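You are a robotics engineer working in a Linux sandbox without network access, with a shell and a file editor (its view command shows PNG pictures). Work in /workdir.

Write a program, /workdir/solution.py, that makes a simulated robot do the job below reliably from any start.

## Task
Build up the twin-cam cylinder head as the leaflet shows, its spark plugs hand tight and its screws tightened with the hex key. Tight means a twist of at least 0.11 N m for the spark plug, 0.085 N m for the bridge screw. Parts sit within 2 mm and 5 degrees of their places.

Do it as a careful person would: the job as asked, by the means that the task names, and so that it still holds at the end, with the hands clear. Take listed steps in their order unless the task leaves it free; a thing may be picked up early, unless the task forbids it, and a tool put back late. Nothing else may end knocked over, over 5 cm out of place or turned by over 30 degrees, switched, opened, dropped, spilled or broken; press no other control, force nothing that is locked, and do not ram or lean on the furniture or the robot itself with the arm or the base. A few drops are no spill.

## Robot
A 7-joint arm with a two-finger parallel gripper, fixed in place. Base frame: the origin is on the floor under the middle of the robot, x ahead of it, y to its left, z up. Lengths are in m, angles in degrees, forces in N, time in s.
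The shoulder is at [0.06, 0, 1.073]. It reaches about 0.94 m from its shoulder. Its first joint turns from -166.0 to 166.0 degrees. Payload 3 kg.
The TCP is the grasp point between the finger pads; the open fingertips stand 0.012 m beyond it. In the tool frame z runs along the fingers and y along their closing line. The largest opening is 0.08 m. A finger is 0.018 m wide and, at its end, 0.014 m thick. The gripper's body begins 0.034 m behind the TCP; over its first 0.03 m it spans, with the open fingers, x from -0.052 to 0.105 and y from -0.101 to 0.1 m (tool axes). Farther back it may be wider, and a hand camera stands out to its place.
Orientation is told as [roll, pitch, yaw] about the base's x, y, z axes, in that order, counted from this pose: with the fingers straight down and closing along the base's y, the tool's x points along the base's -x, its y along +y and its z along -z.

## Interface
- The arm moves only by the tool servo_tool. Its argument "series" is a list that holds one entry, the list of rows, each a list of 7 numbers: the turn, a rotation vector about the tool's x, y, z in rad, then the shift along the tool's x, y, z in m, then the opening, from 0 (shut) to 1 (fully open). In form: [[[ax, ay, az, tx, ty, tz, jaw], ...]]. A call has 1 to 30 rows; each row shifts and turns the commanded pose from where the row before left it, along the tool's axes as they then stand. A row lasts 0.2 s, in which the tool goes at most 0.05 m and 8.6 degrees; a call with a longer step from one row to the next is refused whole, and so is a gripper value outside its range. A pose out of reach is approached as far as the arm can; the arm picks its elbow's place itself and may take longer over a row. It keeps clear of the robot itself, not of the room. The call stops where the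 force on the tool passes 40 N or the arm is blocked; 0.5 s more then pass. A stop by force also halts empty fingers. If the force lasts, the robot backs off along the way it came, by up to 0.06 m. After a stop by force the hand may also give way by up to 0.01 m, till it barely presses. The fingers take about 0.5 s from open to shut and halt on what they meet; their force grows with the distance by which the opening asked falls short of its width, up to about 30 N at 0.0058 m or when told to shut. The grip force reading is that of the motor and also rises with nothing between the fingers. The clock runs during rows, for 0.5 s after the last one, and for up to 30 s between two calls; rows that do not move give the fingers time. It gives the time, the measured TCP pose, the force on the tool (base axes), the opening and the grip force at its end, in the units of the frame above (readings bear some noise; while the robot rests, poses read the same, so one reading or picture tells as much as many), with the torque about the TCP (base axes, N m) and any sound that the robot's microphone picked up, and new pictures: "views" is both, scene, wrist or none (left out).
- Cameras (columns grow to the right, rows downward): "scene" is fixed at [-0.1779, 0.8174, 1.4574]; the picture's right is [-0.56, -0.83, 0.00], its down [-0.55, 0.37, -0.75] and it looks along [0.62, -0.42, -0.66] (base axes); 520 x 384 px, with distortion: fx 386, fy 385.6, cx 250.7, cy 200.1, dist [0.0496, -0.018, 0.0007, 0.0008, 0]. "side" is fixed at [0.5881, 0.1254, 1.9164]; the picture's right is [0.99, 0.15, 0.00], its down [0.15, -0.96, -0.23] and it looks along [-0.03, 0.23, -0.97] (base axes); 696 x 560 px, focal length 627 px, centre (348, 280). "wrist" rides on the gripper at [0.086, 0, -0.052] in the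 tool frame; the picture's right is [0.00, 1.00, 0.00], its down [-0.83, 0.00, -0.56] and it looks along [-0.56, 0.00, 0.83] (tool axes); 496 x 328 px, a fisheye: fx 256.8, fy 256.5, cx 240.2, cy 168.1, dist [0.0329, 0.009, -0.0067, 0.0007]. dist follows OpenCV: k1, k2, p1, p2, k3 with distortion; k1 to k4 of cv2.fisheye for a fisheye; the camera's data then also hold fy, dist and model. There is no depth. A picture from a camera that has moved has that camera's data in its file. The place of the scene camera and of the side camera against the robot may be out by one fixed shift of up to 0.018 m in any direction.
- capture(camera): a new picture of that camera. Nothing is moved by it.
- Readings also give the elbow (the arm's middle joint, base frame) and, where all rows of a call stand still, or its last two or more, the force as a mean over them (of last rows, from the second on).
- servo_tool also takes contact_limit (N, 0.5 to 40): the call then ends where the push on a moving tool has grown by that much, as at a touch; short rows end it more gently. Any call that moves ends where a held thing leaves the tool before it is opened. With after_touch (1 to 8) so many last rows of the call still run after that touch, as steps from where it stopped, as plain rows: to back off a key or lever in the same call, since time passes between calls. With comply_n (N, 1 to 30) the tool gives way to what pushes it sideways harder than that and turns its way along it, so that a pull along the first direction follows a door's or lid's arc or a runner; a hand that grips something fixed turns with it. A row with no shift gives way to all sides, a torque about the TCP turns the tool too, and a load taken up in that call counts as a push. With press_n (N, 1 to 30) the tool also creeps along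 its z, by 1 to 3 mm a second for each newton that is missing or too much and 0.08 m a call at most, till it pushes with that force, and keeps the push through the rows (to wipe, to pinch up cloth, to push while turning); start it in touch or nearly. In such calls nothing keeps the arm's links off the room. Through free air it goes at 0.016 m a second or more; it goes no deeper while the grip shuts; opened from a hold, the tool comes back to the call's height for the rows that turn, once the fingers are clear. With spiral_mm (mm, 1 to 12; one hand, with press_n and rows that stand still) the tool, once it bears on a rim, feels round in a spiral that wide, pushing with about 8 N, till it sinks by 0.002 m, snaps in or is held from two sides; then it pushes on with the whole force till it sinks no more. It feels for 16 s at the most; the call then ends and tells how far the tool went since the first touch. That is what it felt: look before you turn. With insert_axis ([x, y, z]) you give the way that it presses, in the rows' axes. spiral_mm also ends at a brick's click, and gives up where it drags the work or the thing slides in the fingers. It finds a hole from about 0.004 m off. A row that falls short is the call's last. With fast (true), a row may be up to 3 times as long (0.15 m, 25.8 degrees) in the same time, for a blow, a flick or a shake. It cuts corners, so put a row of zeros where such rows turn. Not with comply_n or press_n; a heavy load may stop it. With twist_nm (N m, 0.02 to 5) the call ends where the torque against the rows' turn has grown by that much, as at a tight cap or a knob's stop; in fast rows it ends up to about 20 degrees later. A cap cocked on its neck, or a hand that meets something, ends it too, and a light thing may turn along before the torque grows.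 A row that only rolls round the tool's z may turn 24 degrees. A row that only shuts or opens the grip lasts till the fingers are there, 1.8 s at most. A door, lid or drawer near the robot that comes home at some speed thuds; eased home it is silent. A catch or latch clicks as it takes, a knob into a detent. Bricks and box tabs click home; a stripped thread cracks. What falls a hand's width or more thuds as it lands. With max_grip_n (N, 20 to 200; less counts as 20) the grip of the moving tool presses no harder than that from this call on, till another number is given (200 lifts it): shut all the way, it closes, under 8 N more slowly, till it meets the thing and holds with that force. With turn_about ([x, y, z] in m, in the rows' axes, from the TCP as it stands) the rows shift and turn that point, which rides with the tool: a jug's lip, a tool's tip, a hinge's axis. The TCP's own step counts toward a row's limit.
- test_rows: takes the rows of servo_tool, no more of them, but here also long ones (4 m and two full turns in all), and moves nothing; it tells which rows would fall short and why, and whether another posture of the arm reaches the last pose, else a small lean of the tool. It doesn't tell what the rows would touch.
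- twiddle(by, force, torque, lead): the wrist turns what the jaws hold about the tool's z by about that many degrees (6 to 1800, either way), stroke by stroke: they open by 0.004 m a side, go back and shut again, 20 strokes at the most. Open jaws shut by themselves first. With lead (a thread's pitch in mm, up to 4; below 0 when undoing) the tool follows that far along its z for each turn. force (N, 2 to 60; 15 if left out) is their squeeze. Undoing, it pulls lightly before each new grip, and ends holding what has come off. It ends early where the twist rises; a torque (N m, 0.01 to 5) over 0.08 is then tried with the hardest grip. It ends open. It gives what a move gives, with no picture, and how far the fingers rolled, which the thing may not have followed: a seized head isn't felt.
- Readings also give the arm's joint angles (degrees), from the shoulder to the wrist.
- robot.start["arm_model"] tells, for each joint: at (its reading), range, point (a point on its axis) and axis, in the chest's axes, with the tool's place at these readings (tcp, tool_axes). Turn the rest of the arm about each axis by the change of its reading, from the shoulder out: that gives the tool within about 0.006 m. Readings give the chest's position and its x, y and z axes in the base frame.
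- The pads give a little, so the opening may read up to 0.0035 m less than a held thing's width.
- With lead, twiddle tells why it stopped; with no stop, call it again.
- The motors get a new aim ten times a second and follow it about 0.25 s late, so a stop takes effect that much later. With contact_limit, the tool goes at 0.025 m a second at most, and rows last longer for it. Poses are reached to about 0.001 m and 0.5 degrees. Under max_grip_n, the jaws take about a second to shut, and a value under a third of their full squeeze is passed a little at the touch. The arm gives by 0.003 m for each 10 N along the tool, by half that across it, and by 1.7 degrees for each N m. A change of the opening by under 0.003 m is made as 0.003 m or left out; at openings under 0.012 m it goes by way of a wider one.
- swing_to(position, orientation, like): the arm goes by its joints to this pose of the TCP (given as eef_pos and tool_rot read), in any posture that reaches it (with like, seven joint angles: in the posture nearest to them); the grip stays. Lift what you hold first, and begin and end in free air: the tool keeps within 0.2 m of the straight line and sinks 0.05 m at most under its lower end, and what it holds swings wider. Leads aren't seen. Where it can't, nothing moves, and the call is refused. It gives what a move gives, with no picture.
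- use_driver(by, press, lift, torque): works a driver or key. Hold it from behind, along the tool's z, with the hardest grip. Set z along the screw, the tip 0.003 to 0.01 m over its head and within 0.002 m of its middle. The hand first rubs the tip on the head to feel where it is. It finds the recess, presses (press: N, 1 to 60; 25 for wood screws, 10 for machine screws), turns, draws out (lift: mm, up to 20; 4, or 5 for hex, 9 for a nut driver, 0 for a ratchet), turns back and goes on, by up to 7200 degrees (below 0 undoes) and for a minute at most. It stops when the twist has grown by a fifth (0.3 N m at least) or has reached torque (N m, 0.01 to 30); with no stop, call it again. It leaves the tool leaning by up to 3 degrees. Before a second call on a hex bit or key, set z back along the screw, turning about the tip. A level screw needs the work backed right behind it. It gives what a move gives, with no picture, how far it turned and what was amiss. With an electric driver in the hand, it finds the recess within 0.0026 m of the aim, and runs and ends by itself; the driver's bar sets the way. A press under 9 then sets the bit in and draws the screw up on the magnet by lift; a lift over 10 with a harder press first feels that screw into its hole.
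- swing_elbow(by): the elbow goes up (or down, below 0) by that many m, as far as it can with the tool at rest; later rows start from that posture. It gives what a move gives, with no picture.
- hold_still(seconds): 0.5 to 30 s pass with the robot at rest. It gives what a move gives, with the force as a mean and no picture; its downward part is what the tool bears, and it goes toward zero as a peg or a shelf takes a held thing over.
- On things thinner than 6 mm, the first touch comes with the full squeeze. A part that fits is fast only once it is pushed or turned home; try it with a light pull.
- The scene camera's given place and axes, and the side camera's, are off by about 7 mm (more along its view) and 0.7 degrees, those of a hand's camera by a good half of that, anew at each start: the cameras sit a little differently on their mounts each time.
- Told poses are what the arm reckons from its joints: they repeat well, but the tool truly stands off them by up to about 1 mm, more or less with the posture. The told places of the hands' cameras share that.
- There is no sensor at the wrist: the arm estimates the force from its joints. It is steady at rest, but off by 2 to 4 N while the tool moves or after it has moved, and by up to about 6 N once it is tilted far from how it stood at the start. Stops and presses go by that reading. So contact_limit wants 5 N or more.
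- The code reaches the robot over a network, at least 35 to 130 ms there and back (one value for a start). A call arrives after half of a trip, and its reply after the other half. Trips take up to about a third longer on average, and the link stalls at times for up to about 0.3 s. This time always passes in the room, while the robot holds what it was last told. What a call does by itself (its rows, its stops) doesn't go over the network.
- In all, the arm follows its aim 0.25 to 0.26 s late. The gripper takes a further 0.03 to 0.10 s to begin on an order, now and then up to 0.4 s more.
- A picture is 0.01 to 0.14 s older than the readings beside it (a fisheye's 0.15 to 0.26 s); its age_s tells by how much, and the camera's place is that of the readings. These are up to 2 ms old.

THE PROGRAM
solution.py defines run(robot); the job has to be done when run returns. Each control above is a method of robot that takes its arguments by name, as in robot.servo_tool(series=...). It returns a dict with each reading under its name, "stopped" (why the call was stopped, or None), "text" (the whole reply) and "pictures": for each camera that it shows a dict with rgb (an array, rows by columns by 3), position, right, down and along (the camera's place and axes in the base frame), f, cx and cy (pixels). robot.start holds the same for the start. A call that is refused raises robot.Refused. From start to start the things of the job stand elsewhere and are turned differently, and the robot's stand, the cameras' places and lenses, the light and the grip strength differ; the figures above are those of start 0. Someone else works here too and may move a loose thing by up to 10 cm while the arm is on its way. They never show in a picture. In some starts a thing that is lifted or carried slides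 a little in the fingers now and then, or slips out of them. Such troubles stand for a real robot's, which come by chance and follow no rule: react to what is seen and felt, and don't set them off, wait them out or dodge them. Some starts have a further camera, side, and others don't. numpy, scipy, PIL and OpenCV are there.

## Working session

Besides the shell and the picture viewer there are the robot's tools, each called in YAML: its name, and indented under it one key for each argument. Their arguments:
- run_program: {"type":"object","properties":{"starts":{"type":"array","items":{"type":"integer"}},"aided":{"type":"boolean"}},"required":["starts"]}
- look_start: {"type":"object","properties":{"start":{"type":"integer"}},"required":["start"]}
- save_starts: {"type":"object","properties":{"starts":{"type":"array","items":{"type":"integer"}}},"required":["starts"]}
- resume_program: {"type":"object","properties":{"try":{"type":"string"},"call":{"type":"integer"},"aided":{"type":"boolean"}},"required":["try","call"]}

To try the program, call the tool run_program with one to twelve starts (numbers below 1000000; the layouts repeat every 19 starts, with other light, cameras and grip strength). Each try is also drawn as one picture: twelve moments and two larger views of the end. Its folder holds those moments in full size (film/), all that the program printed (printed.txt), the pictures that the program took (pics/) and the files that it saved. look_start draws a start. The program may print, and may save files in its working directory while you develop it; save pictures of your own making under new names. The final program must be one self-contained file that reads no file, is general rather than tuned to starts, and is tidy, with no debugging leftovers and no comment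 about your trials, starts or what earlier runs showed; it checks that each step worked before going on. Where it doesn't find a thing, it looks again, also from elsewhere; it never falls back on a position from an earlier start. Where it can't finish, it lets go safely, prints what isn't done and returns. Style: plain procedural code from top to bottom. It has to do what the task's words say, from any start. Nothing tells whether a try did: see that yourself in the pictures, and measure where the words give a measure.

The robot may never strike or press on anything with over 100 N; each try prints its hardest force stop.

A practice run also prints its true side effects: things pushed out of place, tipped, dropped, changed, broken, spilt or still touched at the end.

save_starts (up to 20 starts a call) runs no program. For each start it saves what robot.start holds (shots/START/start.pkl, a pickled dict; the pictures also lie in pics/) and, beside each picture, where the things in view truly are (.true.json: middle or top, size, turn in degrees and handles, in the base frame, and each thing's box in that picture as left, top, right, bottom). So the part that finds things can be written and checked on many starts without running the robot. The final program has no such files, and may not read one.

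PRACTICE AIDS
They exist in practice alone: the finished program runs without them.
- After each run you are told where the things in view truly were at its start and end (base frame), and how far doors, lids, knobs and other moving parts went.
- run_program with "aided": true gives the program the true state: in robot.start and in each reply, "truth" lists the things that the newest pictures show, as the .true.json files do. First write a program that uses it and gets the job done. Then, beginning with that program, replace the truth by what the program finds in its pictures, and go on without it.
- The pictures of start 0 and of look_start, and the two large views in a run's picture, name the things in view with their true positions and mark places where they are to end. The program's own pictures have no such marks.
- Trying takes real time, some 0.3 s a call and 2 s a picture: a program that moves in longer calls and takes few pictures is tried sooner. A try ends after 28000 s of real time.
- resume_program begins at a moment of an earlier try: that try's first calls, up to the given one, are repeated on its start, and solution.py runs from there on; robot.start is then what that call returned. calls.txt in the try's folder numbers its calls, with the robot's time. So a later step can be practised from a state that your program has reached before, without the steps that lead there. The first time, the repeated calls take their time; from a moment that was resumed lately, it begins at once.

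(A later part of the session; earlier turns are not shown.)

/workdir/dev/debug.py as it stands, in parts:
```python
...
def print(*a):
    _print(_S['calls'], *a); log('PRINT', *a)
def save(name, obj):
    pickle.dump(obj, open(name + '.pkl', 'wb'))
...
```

```bash
cd /workdir; cp /tmp/solution_055.py solution.py; for s in 260 261 262 266 267; do echo == $s; grep -A1 "DROPPED\|search_head\|PRINT" runs/057_start$s/log.txt | grep "DROPPED\|refit\|PRINT" | grep -v "slipped out" | sed 's/\[cam.*\] TRUE/TRUE/; s/  */ /g' | cut -c1-150; done
```

```text
== 260
 64 173 DROPPED plug
 91 240 refit -> 0.8958 plug<-3.1 8.7 10.7|0.85 -0.52 0.00> TRUE-me [ 0.1 0.9 -0.1] tilt 90 me 89.9
 143 494 DROPPED plug
 208 759 DROPPED large tappet
 236 830 refit -> 0.7238 large tappet<4.4 -12.6 0.5|0.03 0.02 1.00> TRUE-me [0.5 0.8 0.1] tilt 0 me 2.0
 305 986 DROPPED large tappet
 333 1059 refit -> 0.7434 large tappet<14.1 8.6 0.4|0.01 -0.01 1.00> TRUE-me [0.2 0.3 0.3] tilt 0 me 0.8
 406 1222 DROPPED small tappet
 434 1297 refit -> 0.74 small tappet<0.3 2.7 24.5|-0.02 0.00 -1.00> TRUE-me [0.3 0.4 0.2] tilt 0 me 178.6
 467 1429 PRINT Trying again: the arm did not get there: None
 641 1824 PRINT Stopped: no small tappet is to be found
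 642 1840 PRINT end t=1840 cpu=273
== 261
 83 227 DROPPED plug
 115 308 refit -> 0.8487 plug<-7.2 -0.8 10.4|0.44 0.90 0.00> TRUE-me [ 0.4 -0.8 0. ] tilt 90 me 89.7
 187 615 DROPPED plug
 214 679 refit -> 0.8621 plug<13.3 8.8 10.3|0.84 -0.55 0.00> TRUE-me [-0.2 -0.4 0.2] tilt 90 me 89.9
 289 978 DROPPED large tappet
 316 1042 refit -> 0.5856 large tappet<20.5 -25.2 -0.2|0.01 -0.01 1.00> TRUE-me [ 0.1 -0.1 0.8] tilt 0 me 0.9
 342 1119 refit -> 0.577 large tappet<20.5 -25.5 -0.2|0.01 -0.00 1.00> TRUE-me [0.1 0.1 0.8] tilt 0 me 0.8
 415 1286 DROPPED large tappet
 443 1357 refit -> 0.6731 large tappet<-9.1 -25.5 0.2|0.02 0.01 1.00> TRUE-me [ 0.7 -0.2 0.4] tilt 0 me 1.3
 515 1517 DROPPED small tappet
 543 1591 refit -> 0.7465 small tappet<6.6 18.6 0.2|0.05 0.03 1.00> TRUE-me [ 0.5 -0.5 0.4] tilt 0 me 3.7
 615 1758 DROPPED small tappet
 645 1846 refit -> 0.4977 small tappet<-5.8 18.9 -1.0|0.16 0.17 0.97> TRUE-me [ 0.6 -0.5 1.9] tilt 0 me 13.6
 672 1934 refit -> 0.5092 small tappet<-6.0 19.0 -1.1|0.17 0.17 0.97> TRUE-me [ 0.7 -0.4 2. ] tilt 0 me 13.6
 701 2033 refit -> 0.4514 small tappet<-0.1 22.4 21.4|-0.43 -0.10 -0.90> TRUE-me [ 2. -0.6 1.9] tilt 0 me 153.6
 790 2242 PRINT Stopped: no small tappet is to be found
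 791 2255 PRINT end t=2255 cpu=348
== 262
 63 174 DROPPED plug
 92 259 refit -> 0.8881 plug<-3.5 40.0 10.7|-0.73 -0.68 0.00> TRUE-me [ 0.3 0.4 -0.3] tilt 90 me 90.0
 163 557 DROPPED plug
 191 629 refit -> 0.7825 plug<23.4 -5.2 1.0|0.00 -0.00 1.00> TRUE-me [ 0.6 0.8 -0.5] tilt 0 me 0.2
 271 940 DROPPED large tappet
 300 1023 refit -> 0.7139 large tappet<2.9 -17.7 -0.1|0.02 0.00 1.00> TRUE-me [-0.1 1.2 0.5] tilt 0 me 1.2
 370 1195 DROPPED large tappet
 398 1275 refit -> 0.6667 large tappet<-0.0 -5.3 0.2|0.02 0.00 1.00> TRUE-me [-0.1 0.8 0.2] tilt 0 me 1.3
 471 1446 DROPPED small tappet
 500 1528 refit -> 0.4739 small tappet<-4.9 1.8 23.6|-0.43 -0.31 -0.85> TRUE-me [ 0.2 0.6 -1. ] tilt 0 me 147.8
 570 1700 DROPPED small tappet
 599 1788 refit -> 0.7296 small tappet<-8.9 11.7 0.2|0.02 -0.01 1.00> TRUE-me [-0.2 0.1 0.1] tilt 0 me 1.1
 640 1903 PRINT end t=1903 cpu=249
== 266
 60 161 DROPPED plug
 88 236 refit -> 0.7515 plug<-57.8 17.3 1.2|-0.00 0.00 1.00> TRUE-me [-0.3 0.6 -1.4] tilt 0 me 0.3
 155 526 DROPPED plug
 184 605 refit -> 0.8453 plug<-5.3 -30.8 6.9|-0.88 -0.48 -0.00> TRUE-me [ 0.2 0.5 -1.1] tilt 91 me 90.1
 259 894 DROPPED large tappet
 288 973 refit -> 0.681 large tappet<4.7 -23.0 0.3|0.02 0.01 1.00> TRUE-me [-0.2 0.7 -0.6] tilt 0 me 1.1
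 365 1152 DROPPED large tappet
 394 1230 refit -> 0.699 large tappet<-15.5 -43.2 6.3|-0.91 0.03 0.42> TRUE-me [ 0.1 0.8 -0.6] tilt 66 me 65.4
 487 1459 DROPPED small tappet
 519 1536 PRINT Trying again: the arm met something
 694 2025 DROPPED small tappet
 724 2109 refit -> 0.5349 small tappet<12.8 -12.5 0.0|0.02 -0.03 1.00> TRUE-me [ 0.1 0.5 -0.4] tilt 180 me 2.2
 800 2309 PRINT end t=2309 cpu=395
== 267
 78 206 DROPPED plug
 159 533 DROPPED plug
 188 613 refit -> 0.8644 plug<16.4 -21.7 6.8|0.33 -0.94 -0.01> TRUE-me [-0.2 0.1 0. ] tilt 91 me 90.7
 264 906 DROPPED large tappet
 294 989 refit -> 0.6138 large tappet<13.8 23.7 0.3|0.02 -0.01 1.00> TRUE-me [-0.9 -0.4 0. ] tilt 0 me 1.0
 368 1163 DROPPED large tappet
 398 1245 refit -> 0.6244 large tappet<2.0 4.7 0.1|0.02 0.01 1.00> TRUE-me [-0.4 -0. 0.3] tilt 0 me 1.2
 472 1418 DROPPED small tappet
 502 1505 refit -> 0.6901 small tappet<-9.4 6.1 0.2|0.00 -0.01 1.00> TRUE-me [-0.1 0.2 0.1] tilt 0 me 0.4
 574 1680 DROPPED small tappet
 603 1762 refit -> 0.6543 small tappet<3.9 -13.5 13.5|0.86 0.52 0.01> TRUE-me [-0.4 -0. -0.2] tilt 90 me 89.3
 670 1956 refit -> 0.1843 small tappet<0.0 -24.5 -4.1|-0.08 -0.13 0.99> TRUE-me [-0.8 -3.7 5.6] tilt 90 me 9.1
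 739 2120 PRINT Trying again: the arm did not get there: None
 844 2368 PRINT Stopped: no small tappet is to be found
 845 2381 PRINT end t=2381 cpu=386
```

```bash
cd /workdir; W=150 dev/lg 057_start267 603 672 'forget\|look_round\|recover\|CHECK' | sed 's/\[cam.*\] TRUE/TRUE/' | grep -v "refit -> 0.[0-3]" | head -50; echo; W=150 dev/lg 057_start266 487 560 'look_round\|recover\|CHECK' | sed 's/\[cam.*\] TRUE/TRUE/'| grep -v "refit -> 0.[0-3]" | head -50
```

```text
 603 1762 refit -> 0.6543 small tappet<3.9 -13.5 13.5|0.86 0.52 0.01> TRUE-me [-0.4 -0. -0.2] tilt 90 me 89.3
 603 1762 best_pick -> {cost=inf} 
 603 1762 best_pick -> {cost=inf} 
 603 1762 plan_drag -> {cost=inf} 
 603 1762 rake small tappet ..
 603 1762 plan_stroke -> {gain=1.995 thing=small tappet<3.9 -13.5 13.5|0.86 0.52 0.01> tools=[<25.1 8.4 107.0|0 0 -1> <2.1 -31.4 107.0|0 0 -1>] step=<
 603 1762 best_pick -> {cost=inf} 
 603 1762 best_pick -> {cost=7.419 thing=key<352.5 41.0 31.5|0.01 0 1> number=15 tool=<352.4 40.2 34.4|0.06 0.25 -0.97> way=} 
 603 1762 approach key<352.5 41.0 31.5|0.01 0 1> <352.4 40.2 34.4|0.06 0.25 -0.97> 0.08 
 606 1791 refit -> 0.7747 key<352.5 39.8 31.4|0.01 0 1> [cam606] 
 609 1796 lower -> -0.001328 <352.2 38.8 33.0|0.05 0.25 -0.97> off [-0.3 -0.1 -1.3]
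 610 1797 grasp -> None grip(use 1 w 74) n15 open 73.9
 611 1799 stow <205.2 -179.0 32.2|0.26 -0.03 -0.97>
 611 1799 insert <205.2 -179.0 32.2|0.26 -0.03 -0.97> 0.011 block<300.3 -190.4 -81.7|0 0 1>
 613 1804 gauge -> 0.001949 cam613 held-nominal [-4. -0.2 4. ]
 615 1807 refit -> 0.8321 block<300.5 -190.7 -81.7|0 0 1> [cam615] 
 621 1815 lower -> 0.008365 <200.3 -177.8 43.4|0.27 -0.03 -0.96> off [0.3 0.5 8.4]
 622 1819 * servo_tool <200.0 -179.0 31.5|0.27 -0.04 -0.96> the tool went since the first touch: [-0.001, -0.0005, -0.012] | stopped in row 8: it sank
 631 1844 refit -> 0.7121 key<212.9 -178.4 27.8|0.10 0.03 0.99> [cam626 cam628 cam631] 
 631 1844 refit -> 0.7134 key<212.9 -178.4 27.8|0.10 0.03 0.99> [cam626 cam628 cam631] 
 631 1844 refit -> 0.7161 key<212.9 -178.4 27.8|0.11 0.03 0.99> [cam626 cam628 cam631] 
 631 1844 best_pick -> {cost=0.4391 thing=key<212.9 -178.4 27.8|0.11 0.03 0.99> number=0 tool=<213.2 -178.3 30.8|-0.11 -0.03 -0.99> way=} 
 631 1844 approach key<212.9 -178.4 27.8|0.11 0.03 0.99> <213.2 -178.3 30.8|-0.11 -0.03 -0.99> 0.0235 
 633 1850 refit -> 0.729 key<212.8 -178.8 27.9|0.11 0.03 0.99> [cam633] 
 636 1856 lower -> 9.998e-05 <213.7 -178.5 31.0|-0.10 -0.03 -0.99> off [ 0.6 -0.2 0.1]
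 637 1858 grasp -> None grip(use 0 w 16) n0 open 17.2
 640 1864 gauge -> 0.00114 cam640 held-nominal [ 0.8 -0.1 -1.5]
 640 1864 plan_stroke -> {gain=1.995 thing=small tappet<3.9 -13.5 13.5|0.86 0.52 0.01> tools=[<25.2 9.3 105.4|0 -0.01 -1> <2.2 -30.6 105.4|0 -0.01 -1>
 642 1875 lower -> -3.234e-05 <24.8 8.9 105.4|0 -0.02 -1> off [-0.5 -0.1 -0. ]
 644 1881 find_again small tappet<-13.2 -45.2 13.5|0.86 0.52 0.01>
 650 1897 search -> None missing ['small tappet']
 659 1920 refit -> 0 small tappet<202.6 40.5 -69.0|0 -1 0> TRUE-me [-178.3 -71.8 66.4] tilt 0 me 90.0
 659 1920 refit -> 0 small tappet<206.3 39.4 -70.2|0 -1 0.01> TRUE-me [-182. -70.7 67.5] tilt 0 me 89.5
 659 1920 refit -> 0 small tappet<202.6 40.5 -69.0|0 -1 0> TRUE-me [-178.3 -71.8 66.4] tilt 0 me 90.0
 659 1920 refit -> 0.5769 small tappet<213.1 -92.4 -67.4|-1 -0.02 0> TRUE-me [-176.7 49.3 64.8] tilt 0 me 89.9
 659 1920 refit -> 0.4815 small tappet<213.9 -93.2 -69.0|-1 -0.03 0> TRUE-me [-177.5 50.2 66.4] tilt 0 me 90.0
 659 1920 refit -> 0 small tappet<259.7 87.3 -69.3|0.03 1 0.04> TRUE-me [-235.8 -142.7 66.2] tilt 0 me 87.9
 659 1920 refit -> 0 small tappet<247.2 86.4 -58.9|0.18 0.98 0.05> TRUE-me [-225.1 -141.6 55.7] tilt 0 me 87.1
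 659 1920 refit -> 0 small tappet<259.7 87.3 -69.0|0.03 1 0> TRUE-me [-235.8 -142.7 66.4] tilt 0 me 90.0
 659 1920 refit -> 0 small tappet<246.7 -6.1 -69.0|-0.17 -0.98 0> TRUE-me [-220.3 -25.3 66.4] tilt 0 me 90.0
 659 1920 refit -> 0 small tappet<251.2 -6.7 -71.3|-0.15 -0.99 0.02> TRUE-me [-225.1 -24.7 68.5] tilt 0 me 89.0
 659 1920 refit -> 0 small tappet<246.7 -6.1 -69.0|-0.17 -0.98 0> TRUE-me [-220.3 -25.3 66.4] tilt 0 me 90.0
 659 1920 refit -> 0 small tappet<-205.3 45.2 -56.6|0.05 0.05 -1> TRUE-me [144.9 -88.3 66. ] tilt 0 me 175.9
 659 1920 refit -> 0 small tappet<258.6 93.6 -81.3|0.07 -0.03 1> TRUE-me [-235.1 -136.5 66.7] tilt 0 me 4.7
 659 1920 refit -> 0 small tappet<-185.8 56.5 -54.3|-0.95 0.08 -0.31> TRUE-me [ 137.5 -100. 55.3] tilt 0 me 107.9
 659 1920 refit -> 0 small tappet<-185.3 55.0 -71.1|-1 -0.02 -0.05> TRUE-me [137.6 -97.3 69. ] tilt 0 me 92.7
 659 1920 refit -> 0 small tappet<138.3 -42.4 -67.5|-0.98 -0.21 -0.02> TRUE-me [-102.2 1.6 65.1] tilt 0 me 91.2
 659 1920 refit -> 0 small tappet<141.8 -54.4 -72.0|-0.98 -0.17 0> TRUE-me [-105.6 13.1 69.4] tilt 0 me 90.0
 659 1920 refit -> 0 small tappet<138.3 -42.4 -69.0|-0.98 -0.21 0> TRUE-me [-102.2 1.6 66.4] tilt 0 me 90.0
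 659 1920 refit -> 0 small tappet<202.6 40.5 -69.0|0 -1 0> TRUE-me [-178.3 -71.8 66.4] tilt 0 me 90.0

 487 1459 DROPPED small tappet
 489 1462 PRINT Trying again: the small tappet has slipped out of the fingers
 490 1463 find_again small tappet<-12.4 -0.3 -94.0|0 0 1>
 496 1479 forget small tappet<-12.4 -0.3 -94.0|0 0 1>
 496 1479 search -> None missing ['small tappet']
 505 1504 refit -> 0 small tappet<264.5 24.4 -59.2|-0.03 -0.02 -1> TRUE-me [-274.9 -30.9 82.9] tilt 0 me 177.8
 505 1504 refit -> 0 small tappet<263.3 24.3 -60.4|0.02 -0.05 -1> TRUE-me [-274.4 -30.4 84.1] tilt 0 me 176.9
 505 1504 refit -> 0 small tappet<265.3 23.9 -58.0|0 0 -1> TRUE-me [-276.1 -30.6 81.7] tilt 0 me 180.0
 505 1504 refit -> 0 small tappet<157.5 -22.7 -68.8|0.45 -0.90 -0.01> TRUE-me [-173.7 26.8 80.6] tilt 0 me 90.8
 505 1504 refit -> 0 small tappet<148.3 -27.0 -61.6|0.54 -0.84 0.07> TRUE-me [-165.6 30.4 72.4] tilt 0 me 85.9
 505 1504 refit -> 0 small tappet<157.5 -22.7 -69.0|0.45 -0.90 0> TRUE-me [-173.7 26.8 80.7] tilt 0 me 90.0
 505 1504 refit -> 0 small tappet<259.5 25.7 -70.1|0.45 -0.89 0.07> TRUE-me [-275.8 -21.7 81. ] tilt 0 me 86.0
 505 1504 refit -> 0 small tappet<265.0 36.6 -74.8|0.49 -0.87 -0.02> TRUE-me [-281.7 -32.9 86.7] tilt 0 me 91.1
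 505 1504 refit -> 0 small tappet<254.9 35.1 -69.0|0.44 -0.90 0> TRUE-me [-271.1 -31. 80.7] tilt 0 me 90.0
 505 1504 refit -> 0 small tappet<-231.1 95.7 -69.0|0.12 -0.99 0> TRUE-me [ 40.8 -212.3 -1.3] tilt 0 me 90.0
 505 1504 refit -> 0 small tappet<-83.6 -59.1 -57.9|0.02 0.10 -0.99> TRUE-me [23.9 15. 66.6] tilt 0 me 174.0
 505 1504 refit -> 0.7742 small tappet<-87.5 -60.5 -45.9|-0.02 0.05 -1> TRUE-me [28.3 17.1 54.7] tilt 0 me 176.9
 505 1504 FOUND small tappet<-87.5 -60.5 -45.9|-0.02 0.05 -1> TRUE-me [28.3 17.1 54.7] tilt 0 me 176.9
 505 1504 best_pick -> {cost=1.153 thing=small tappet<-188.7 -128.2 -82.0|0 0 1> number=5 tool=<-189.5 -129.0 -55.9|0.24 0.24 -0.94> way=} 
 505 1504 approach small tappet<-188.7 -128.2 -82.0|0 0 1> <-189.5 -129.0 -55.9|0.24 0.24 -0.94> 0.033 
 507 1512 refit -> 0.7841 small tappet<-188.7 -128.4 -82.0|0 0 1> TRUE-me [-0.2 -0.1 -0.4] tilt 0 me 0.0
 510 1517 lower -> -0.0006937 <-189.4 -128.6 -56.6|0.24 0.24 -0.94> off [ 0.4 0.4 -0.7]
 511 1519 grasp -> None grip(use 0 w 26) n5 open 25.0
 512 1520 insert <-23.5 -43.2 15.5|-0.34 0.06 -0.94> 0.0106 None
 519 1536 PRINT Trying again: the arm met something
 519 1536 put_aside
 522 1554 lower -> -0.0007755 <-270.9 -139.4 -56.2|0.34 0 -0.94> off [ 0.5 0.3 -0.8]
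 524 1556 find_again small tappet<-270.3 -139.4 -81.6|0 0 1>
 530 1574 forget small tappet<-270.3 -139.4 -81.6|0 0 1>
 530 1574 refit -> 0.8975 small tappet<-269.7 -139.7 -82.0|-0.02 0.01 1> TRUE-me [-0.3 0.4 -0.4] tilt 0 me 0.9
 530 1574 refit -> 0.9143 small tappet<-270.1 -139.6 -82.0|0 0 1> TRUE-me [-0.1 0.3 -0.4] tilt 0 me 0.0
 530 1574 FOUND small tappet<-270.1 -139.6 -82.0|0 0 1> TRUE-me [-0.1 0.3 -0.4] tilt 0 me 0.0
 530 1574 best_pick -> {cost=1.612 thing=small tappet<-270.1 -139.6 -82.0|0 0 1> number=4 tool=<-269.1 -139.8 -56.0|-0.33 0.09 -0.94> way=} 
 530 1574 approach small tappet<-270.1 -139.6 -82.0|0 0 1> <-269.1 -139.8 -56.0|-0.33 0.09 -0.94> 0.033 
 532 1579 refit -> 0.8485 small tappet<-270.2 -139.7 -82.1|0 0 1> TRUE-me [ 0.1 0.4 -0.3] tilt 0 me 0.0
 535 1585 lower -> 0.00021 <-268.0 -139.9 -55.8|-0.33 0.09 -0.94> off [ 0.9 -0.9 0.2]
 536 1586 grasp -> None grip(use 0 w 26) n4 open 24.8
 537 1587 insert <-23.5 -43.2 15.5|-0.34 0.06 -0.94> 0.0106 None
 544 1599 lower -> -0.0002861 <-22.2 -43.3 15.4|-0.34 0.06 -0.94> off [ 0.2 -0. -0.3]
 546 1602 press_home small tappet<-24.5 -42.8 -10.9|0 0 1> <-24.5 -43.0 -14.6|0 0 1>
 551 1612 lower -> 0.003079 <-24.6 -42.9 21.5|0 0 -1> off [0.1 0.1 3.1]
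 553 1614 press_home -> 7.896e-05 
 553 1614 forget small tappet<-24.5 -43.0 -14.6|0 0 1>
 553 1614 install small tappet <24.5 -43.0 -14.6|0 0 1> 0.004 0.0106
 553 1614 best_pick -> {cost=0.9905 thing=small tappet<-524.9 -83.0 -82.0|0 0 1> number=0 tool=<-524.9 -83.0 -58.3|0 0 -1> way=} 
 553 1614 approach small tappet<-524.9 -83.0 -82.0|0 0 1> <-524.9 -83.0 -58.3|0 0 -1> 0.033 
 555 1622 refit -> 0.9898 small tappet<-524.5 -83.2 -82.0|0 0 1> TRUE-me [-0.3 0.2 -0.4] tilt 0 me 0.0
 558 1628 lower -> -0.0004432 <-524.6 -83.2 -58.7|0 0 -1> off [-0.1 0.1 -0.4]
 559 1629 grasp -> None grip(use 0 w 26) n0 open 25.0
 560 1630 insert <24.5 -43.0 13.1|0 0 -1> 0.0106 None
```

```bash
cd /workdir; cmp solution.py /tmp/solution_055.py && echo same; wc solution.py; ls runs | tail -5; diff -rq src /tmp/src_055
```

```text
same
  2468  15646 120173 solution.py
057_start260
057_start261
057_start262
057_start266
057_start267
Files src/45_find_head.py and /tmp/src_055/45_find_head.py differ
Files src/50_survey.py and /tmp/src_055/50_survey.py differ
Only in src: 55_strays.py
Files src/65_move.py and /tmp/src_055/65_move.py differ
Files src/70_handle.py and /tmp/src_055/70_handle.py differ
```

```bash
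cd /workdir; grep -n -i -E "open\(|truth|pickle|imwrite|\.save|debug|TODO|trial|start [0-9]" solution.py | head -20; grep -n "print(" solution.py; for r in 053 054 055; do ls -d runs/${r}* | wc -l; stat -c '%y %n' runs/${r}*/printed.txt | sort | sed -n '1p;$p'; done
```

```text
2193:            print('Trying again:', trouble)
2428:            print('Not done: the %s is not known to lie as it should' % kind)
2444:            print('Not done: %s, %d not fitted and %d not known to be tight' % (kind, short, slack))
2446:        print('Not done: the key is not known to be back in its stand')
2455:        print('Stopped:', reason)
12
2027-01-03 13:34:09.117248622 +0000 runs/053_start250/printed.txt
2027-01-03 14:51:24.209470208 +0000 runs/053_start247/printed.txt
1
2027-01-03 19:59:59.601172954 +0000 runs/054_start250/printed.txt
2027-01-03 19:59:59.601172954 +0000 runs/054_start250/printed.txt
12
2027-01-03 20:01:12.919358606 +0000 runs/055_start261/printed.txt
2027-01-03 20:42:58.214893732 +0000 runs/055_start268/printed.txt
```

run_program:
  starts: [272,273,274,275]

```text
start 272: the program ran to its end; ended at 3049 s after 810 calls; force stops 1, the hardest at 40 N; side effects: none; picture: runs/058_start272/film.png
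truly, at the start (base frame, m): large tappet middle [-0.002, 0.774, 0.752], turned 58.0 degrees; large tappet middle [0.0, 0.614, 0.752], turned -48.0 degrees; large tappet middle [0.116, 0.53, 0.752], turned -4.0 degrees; large tappet middle [0.289, 0.369, 0.752], turned 97.0 degrees; small tappet middle [0.17, 0.468, 0.752], turned 35.0 degrees; small tappet middle [0.009, 0.519, 0.752], turned -141.0 degrees; small tappet middle [0.064, 0.727, 0.752], turned 97.0 degrees; small tappet middle [0.096, 0.469, 0.752], turned -155.0 degrees; inlet camshaft middle [0.527, 0.561, 0.759], turned 138.0 degrees; exhaust camshaft middle [0.327, 0.736, 0.758], turned -48.0 degrees; bearing bridge middle [0.543, 0.304, 0.749], turned 59.0 degrees; bearing bridge middle [0.479, 0.267, 0.749], turned -137.0 degrees; spark plug middle [0.45, 0.093, 0.75], turned -143.0 degrees; spark plug middle [0.675, 0.094, 0.75], turned -111.0 degrees; bridge screw middle [0.387, 0.354, 0.752], turned -36.0 degrees; bridge screw middle [0.648, 0.437, 0.744], turned 22.0 degrees
truly, at the end (base frame, m): large tappet middle [0.444, 0.48, 0.819], turned -88.0 degrees; large tappet middle [0.384, 0.539, 0.819], turned -13.0 degrees; large tappet middle [0.409, 0.514, 0.819], turned 11.0 degrees; large tappet middle [0.469, 0.455, 0.819], turned -150.0 degrees; small tappet middle [0.323, 0.478, 0.819], turned 150.0 degrees; small tappet middle [0.348, 0.454, 0.819], turned 102.0 degrees; small tappet middle [0.408, 0.394, 0.819], turned -119.0 degrees; small tappet middle [0.383, 0.419, 0.819], turned -149.0 degrees; inlet camshaft middle [0.417, 0.506, 0.844], turned -45.0 degrees; exhaust camshaft middle [0.36, 0.442, 0.844], turned -45.0 degrees; bearing bridge middle [0.333, 0.529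, 0.853], turned -45.0 degrees; bearing bridge middle [0.458, 0.404, 0.853], turned -45.0 degrees; spark plug middle [0.366, 0.496, 0.848], turned -79.0 degrees; spark plug middle [0.426, 0.437, 0.848], turned -162.0 degrees; bridge screw middle [0.413, 0.359, 0.853], turned 153.0 degrees; bridge screw middle [0.503, 0.45, 0.853], turned 88.0 degrees

start 273: the program ran to its end; ended at 2624 s after 712 calls; force stops 0; side effects: none; picture: runs/058_start273/film.png
truly, at the start (base frame, m): large tappet middle [0.68, 0.416, 0.752], turned 164.0 degrees; large tappet middle [0.34, 0.489, 0.752], turned -109.0 degrees; large tappet middle [0.285, 0.547, 0.752], turned 159.0 degrees; large tappet middle [0.265, 0.175, 0.752], turned -152.0 degrees; small tappet middle [0.313, 0.4, 0.752], turned -114.0 degrees; small tappet middle [0.448, 0.69, 0.752], turned 84.0 degrees; small tappet middle [0.286, 0.236, 0.752], turned 176.0 degrees; small tappet middle [0.271, 0.298, 0.752], turned -37.0 degrees; inlet camshaft middle [0.446, 0.49, 0.776], turned -101.0 degrees; exhaust camshaft middle [0.523, 0.469, 0.776], turned -101.0 degrees; bearing bridge middle [0.435, 0.04, 0.749], turned 109.0 degrees; bearing bridge middle [0.608, 0.203, 0.749], turned 170.0 degrees; spark plug middle [0.434, -0.114, 0.75], turned -127.0 degrees; spark plug middle [0.547, 0.058, 0.75], turned 134.0 degrees; bridge screw middle [0.318, 0.1, 0.744], turned -108.0 degrees; bridge screw middle [0.242, -0.248, 0.744], turned -168.0 degrees
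truly, at the end (base frame, m): large tappet middle [0.503, 0.175, 0.819], turned 72.0 degrees; large tappet middle [0.503, 0.26, 0.819], turned -30.0 degrees; large tappet middle [0.503, 0.225, 0.819], turned 138.0 degrees; large tappet middle [0.503, 0.14, 0.819], turned 106.0 degrees; small tappet middle [0.417, 0.259, 0.819], turned -64.0 degrees; small tappet middle [0.417, 0.224, 0.819], turned 33.0 degrees; small tappet middle [0.417, 0.14, 0.819], turned 68.0 degrees; small tappet middle [0.417, 0.175, 0.819], turned 53.0 degrees; inlet camshaft middle [0.503, 0.213, 0.844], turned -90.0 degrees; exhaust camshaft middle [0.417, 0.207, 0.844], turned -90.0 degrees; bearing bridge middle [0.46, 0.288, 0.853], turned -90.0 degrees; bearing bridge middle [0.46, 0.112, 0.853], turned 90.0 degrees; spark plug middle [0.46, 0.242, 0.848], turned -70.0 degrees; spark plug middle [0.46, 0.158, 0.848], turned 119.0 degrees; bridge screw middle [0.396, 0.112, 0.853], turned 172.0 degrees; bridge screw middle [0.524, 0.288, 0.853], turned -118.0 degrees
Trying again: the bridge has slipped out of the fingers
Trying again: the arm did not get there: stopped in row 2: the held thing left the tool; the commanded pose is now the measured one
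Trying again: the screw has slipped out of the fingers

start 274: the program ran to its end; ended at 3312 s after 928 calls; force stops 1, the hardest at 40 N; side effects: none; picture: runs/058_start274/film.png
truly, at the start (base frame, m): large tappet middle [0.178, 0.667, 0.752], turned 35.0 degrees; large tappet middle [0.231, 0.63, 0.752], turned 92.0 degrees; large tappet middle [0.1, 0.568, 0.752], turned 7.0 degrees; large tappet middle [0.001, 0.736, 0.752], turned -62.0 degrees; small tappet middle [0.089, 0.642, 0.752], turned -172.0 degrees; small tappet middle [0.181, 0.765, 0.752], turned -34.0 degrees; small tappet middle [0.038, 0.612, 0.752], turned 150.0 degrees; small tappet middle [0.151, 0.61, 0.752], turned -106.0 degrees; inlet camshaft middle [0.319, 0.398, 0.759], turned 152.0 degrees; exhaust camshaft middle [0.352, 0.807, 0.776], turned -49.0 degrees; bearing bridge middle [0.592, 0.396, 0.749], turned 141.0 degrees; bearing bridge middle [0.655, 0.563, 0.749], turned 47.0 degrees; spark plug middle [0.741, 0.166, 0.75], turned -162.0 degrees; spark plug middle [0.699, 0.423, 0.75], turned -61.0 degrees; bridge screw middle [0.596, 0.551, 0.749], turned 71.0 degrees; bridge screw middle [0.479, 0.33, 0.744], turned -78.0 degrees
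truly, at the end (base frame, m): large tappet middle [0.48, 0.585, 0.819], turned -150.0 degrees; large tappet middle [0.455, 0.61, 0.819], turned 16.0 degrees; large tappet middle [0.514, 0.55, 0.819], turned 1.0 degrees; large tappet middle [0.539, 0.526, 0.819], turned -51.0 degrees; small tappet middle [0.478, 0.465, 0.819], turned 3.0 degrees; small tappet middle [0.454, 0.489, 0.819], turned -19.0 degrees; small tappet middle [0.394, 0.549, 0.819], turned 155.0 degrees; small tappet middle [0.419, 0.524, 0.819], turned 59.0 degrees; inlet camshaft middle [0.487, 0.577, 0.844], turned -45.0 degrees; exhaust camshaft middle [0.43, 0.513, 0.844], turned -45.0 degrees; bearing bridge middle [0.405, 0.6, 0.853], turned -45.0 degrees; bearing bridge middle [0.529, 0.475, 0.853], turned -45.0 degrees; spark plug middle [0.437, 0.567, 0.848], turned -84.0 degrees; spark plug middle [0.496, 0.508, 0.848], turned -165.0 degrees; bridge screw middle [0.574, 0.52, 0.853], turned -76.0 degrees; bridge screw middle [0.484, 0.43, 0.853], turned -101.0 degrees
Trying again: the bridge has slid in the fingers

start 275: the program ran to its end; ended at 3021 s after 852 calls; force stops 1, the hardest at 40 N; side effects: none; picture: runs/058_start275/film.png
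truly, at the start (base frame, m): large tappet middle [0.91, 0.201, 0.752], turned -8.0 degrees; large tappet middle [0.492, 0.073, 0.752], turned -99.0 degrees; large tappet middle [0.577, 0.109, 0.752], turned 121.0 degrees; large tappet middle [0.493, -0.127, 0.752], turned 1.0 degrees; small tappet middle [0.585, 0.216, 0.752], turned 120.0 degrees; small tappet middle [0.577, -0.068, 0.752], turned 104.0 degrees; small tappet middle [0.551, 0.358, 0.752], turned 141.0 degrees; small tappet middle [0.782, 0.384, 0.752], turned 20.0 degrees; inlet camshaft middle [0.668, 0.062, 0.759], turned -4.0 degrees; exhaust camshaft middle [0.771, 0.217, 0.776], turned -90.0 degrees; bearing bridge middle [0.732, -0.271, 0.749], turned -80.0 degrees; bearing bridge middle [0.741, -0.359, 0.749], turned -108.0 degrees; spark plug middle [0.483, -0.322, 0.75], turned 29.0 degrees; spark plug middle [0.599, -0.251, 0.75], turned -115.0 degrees; bridge screw middle [0.704, -0.461, 0.744], turned -124.0 degrees; bridge screw middle [0.541, -0.539, 0.744], turned -126.0 degrees
truly, at the end (base frame, m): large tappet middle [0.753, -0.16, 0.819], turned 143.0 degrees; large tappet middle [0.753, -0.041, 0.819], turned -119.0 degrees; large tappet middle [0.753, -0.124, 0.819], turned 121.0 degrees; large tappet middle [0.753, -0.076, 0.819], turned -160.0 degrees; small tappet middle [0.667, -0.04, 0.819], turned 88.0 degrees; small tappet middle [0.667, -0.124, 0.819], turned 73.0 degrees; small tappet middle [0.667, -0.076, 0.819], turned -70.0 degrees; small tappet middle [0.667, -0.159, 0.819], turned 140.0 degrees; inlet camshaft middle [0.753, -0.086, 0.844], turned -90.0 degrees; exhaust camshaft middle [0.667, -0.092, 0.844], turned -90.0 degrees; bearing bridge middle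 [0.71, -0.188, 0.853], turned -90.0 degrees; bearing bridge middle [0.71, -0.012, 0.853], turned -90.0 degrees; spark plug middle [0.71, -0.058, 0.848], turned 14.0 degrees; spark plug middle [0.71, -0.142, 0.848], turned 174.0 degrees; bridge screw middle [0.646, -0.188, 0.853], turned -102.0 degrees; bridge screw middle [0.646, -0.012, 0.853], turned -176.0 degrees
```

```bash
cd /workdir; ls runs/058_start272 runs/058_start272/film; python3 -c "
from PIL import Image
for s in (272,273,274,275):
    print(Image.open(f'runs/058_start{s}/film.png').size)
"; for s in 272 274 275; do grep -n -i "force" runs/058_start$s/calls.txt | grep -i stop | head -5 | cut -c1-220; done; head -5 runs/058_start272/calls.txt | cut -c1-200
```

```text
runs/058_start272:
calls.txt
film
film.png
pics
printed.txt
solution.py

runs/058_start272/film:
00_0s.png
01_38s.png
02_100s.png
03_172s.png
04_407s.png
05_680s.png
06_1052s.png
07_1459s.png
08_1802s.png
09_2111s.png
10_2671s.png
11_3049s.png
(1280, 1000)
(1280, 1000)
(1280, 1000)
(1280, 1000)
1 2.8 s servo_tool
2 3.8 s servo_tool
3 8.1 s servo_tool
4 9.1 s servo_tool
5 12.3 s servo_tool
```

View /workdir/runs/058_start273/film.png

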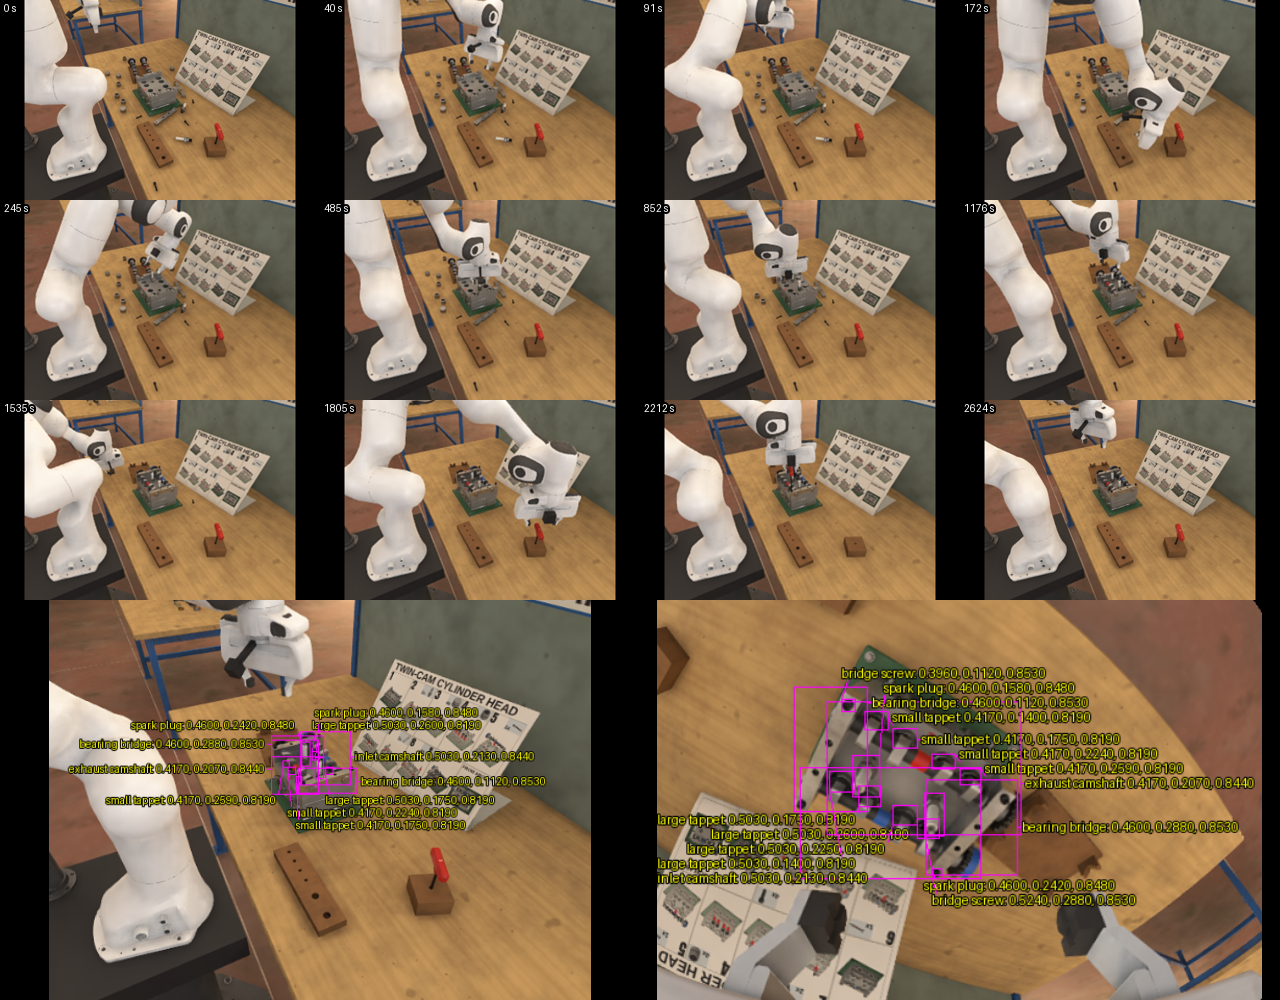

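```bash
cd /workdir; ls runs/058_start272/pics | tail -12; ls dev; python3 - <<'E'
from PIL import Image
import glob
W=Image.new('RGB',(1500,4*375))
for i,s in enumerate((272,273,274,275)):
    f=glob.glob(f'runs/058_start{s}/film/11_*')[0]
    im=Image.open(f).convert('RGB'); im.thumbnail((500,375)); W.paste(im,(0,i*375))
    ws=sorted(glob.glob(f'runs/058_start{s}/pics/*wrist.png'))
    for j,f in enumerate(ws[-2:]):
        W.paste(Image.open(f).convert('RGB'),(500+j*500,i*375))
W.save('/tmp/end058.png')
E
```

```text
857_wrist.json
857_wrist.png
859_wrist.json
859_wrist.png
861_wrist.json
861_wrist.png
863_wrist.json
863_wrist.png
867_wrist.json
867_wrist.png
870_wrist.json
870_wrist.png
Z.pkl
base.py
d1.py
d2.py
data.py
debug.py
det
det.py
drop1.py
drop2.py
e1.py
e10.py
e11.py
e12.py
e13.py
e14.py
e15.py
e2.py
e3.py
e4.py
e5.py
e6.py
e7.py
e8.py
e9.py
ed.py
exp_key.py
fake.py
fing.py
lg
lib.py
m1.py
meas.py
mk.py
mo.py
mont.py
motion0.py
n1.py
n2.py
near.py
none.py
ortho.py
pl.py
pv.py
r.py
rec.py
room0.pkl
room2.pkl
room4.pkl
room8.pkl
show.py
t1.py
t10.py
t100.py
t101.py
t102.py
t103.py
t104.py
t105.py
t106.py
t11.py
t12.py
t13.py
t14.py
t15.py
t16.py
t17.py
t18.py
t19.py
t2.py
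t20.py
t21.py
t22.py
t23.py
t24.py
t3.py
t30.py
t300.py
t301.py
t302.py
t303.py
t304.py
t305.py
t306.py
t307.py
t308.py
t309.py
t31.py
t310.py
t311.py
t312.py
t32.py
t320.py
t321.py
t322.py
t323.py
t324.py
t325.py
t326.py
t327.py
t328.py
t329.py
t33.py
t34.py
t35.py
t36.py
t37.py
t4.py
t40.py
t41.py
t42.py
t43.py
t44.py
t45.py
t46.py
t47.py
t48.py
t49.py
t5.py
t50.py
t51.py
t52.py
t53.py
t54.py
t55.py
t56.py
t57.py
t58.py
t59.py
t6.py
t60.py
t61.py
t62.py
t63.py
t64.py
t65.py
t66.py
t67.py
t68.py
t69.py
t7.py
t70.py
t71.py
t72.py
t73.py
t74.py
t75.py
t76.py
t77.py
t78.py
t79.py
t8.py
t80.py
t81.py
t82.py
t83.py
t84.py
t85.py
t86.py
t87.py
t88.py
t89.py
t9.py
t90.py
t91.py
t92.py
t93.py
t94.py
t95.py
t96.py
t97.py
t98.py
t99.py
tri.py
truth.py
v0.py
v1.py
v2.py
wrap.py
```

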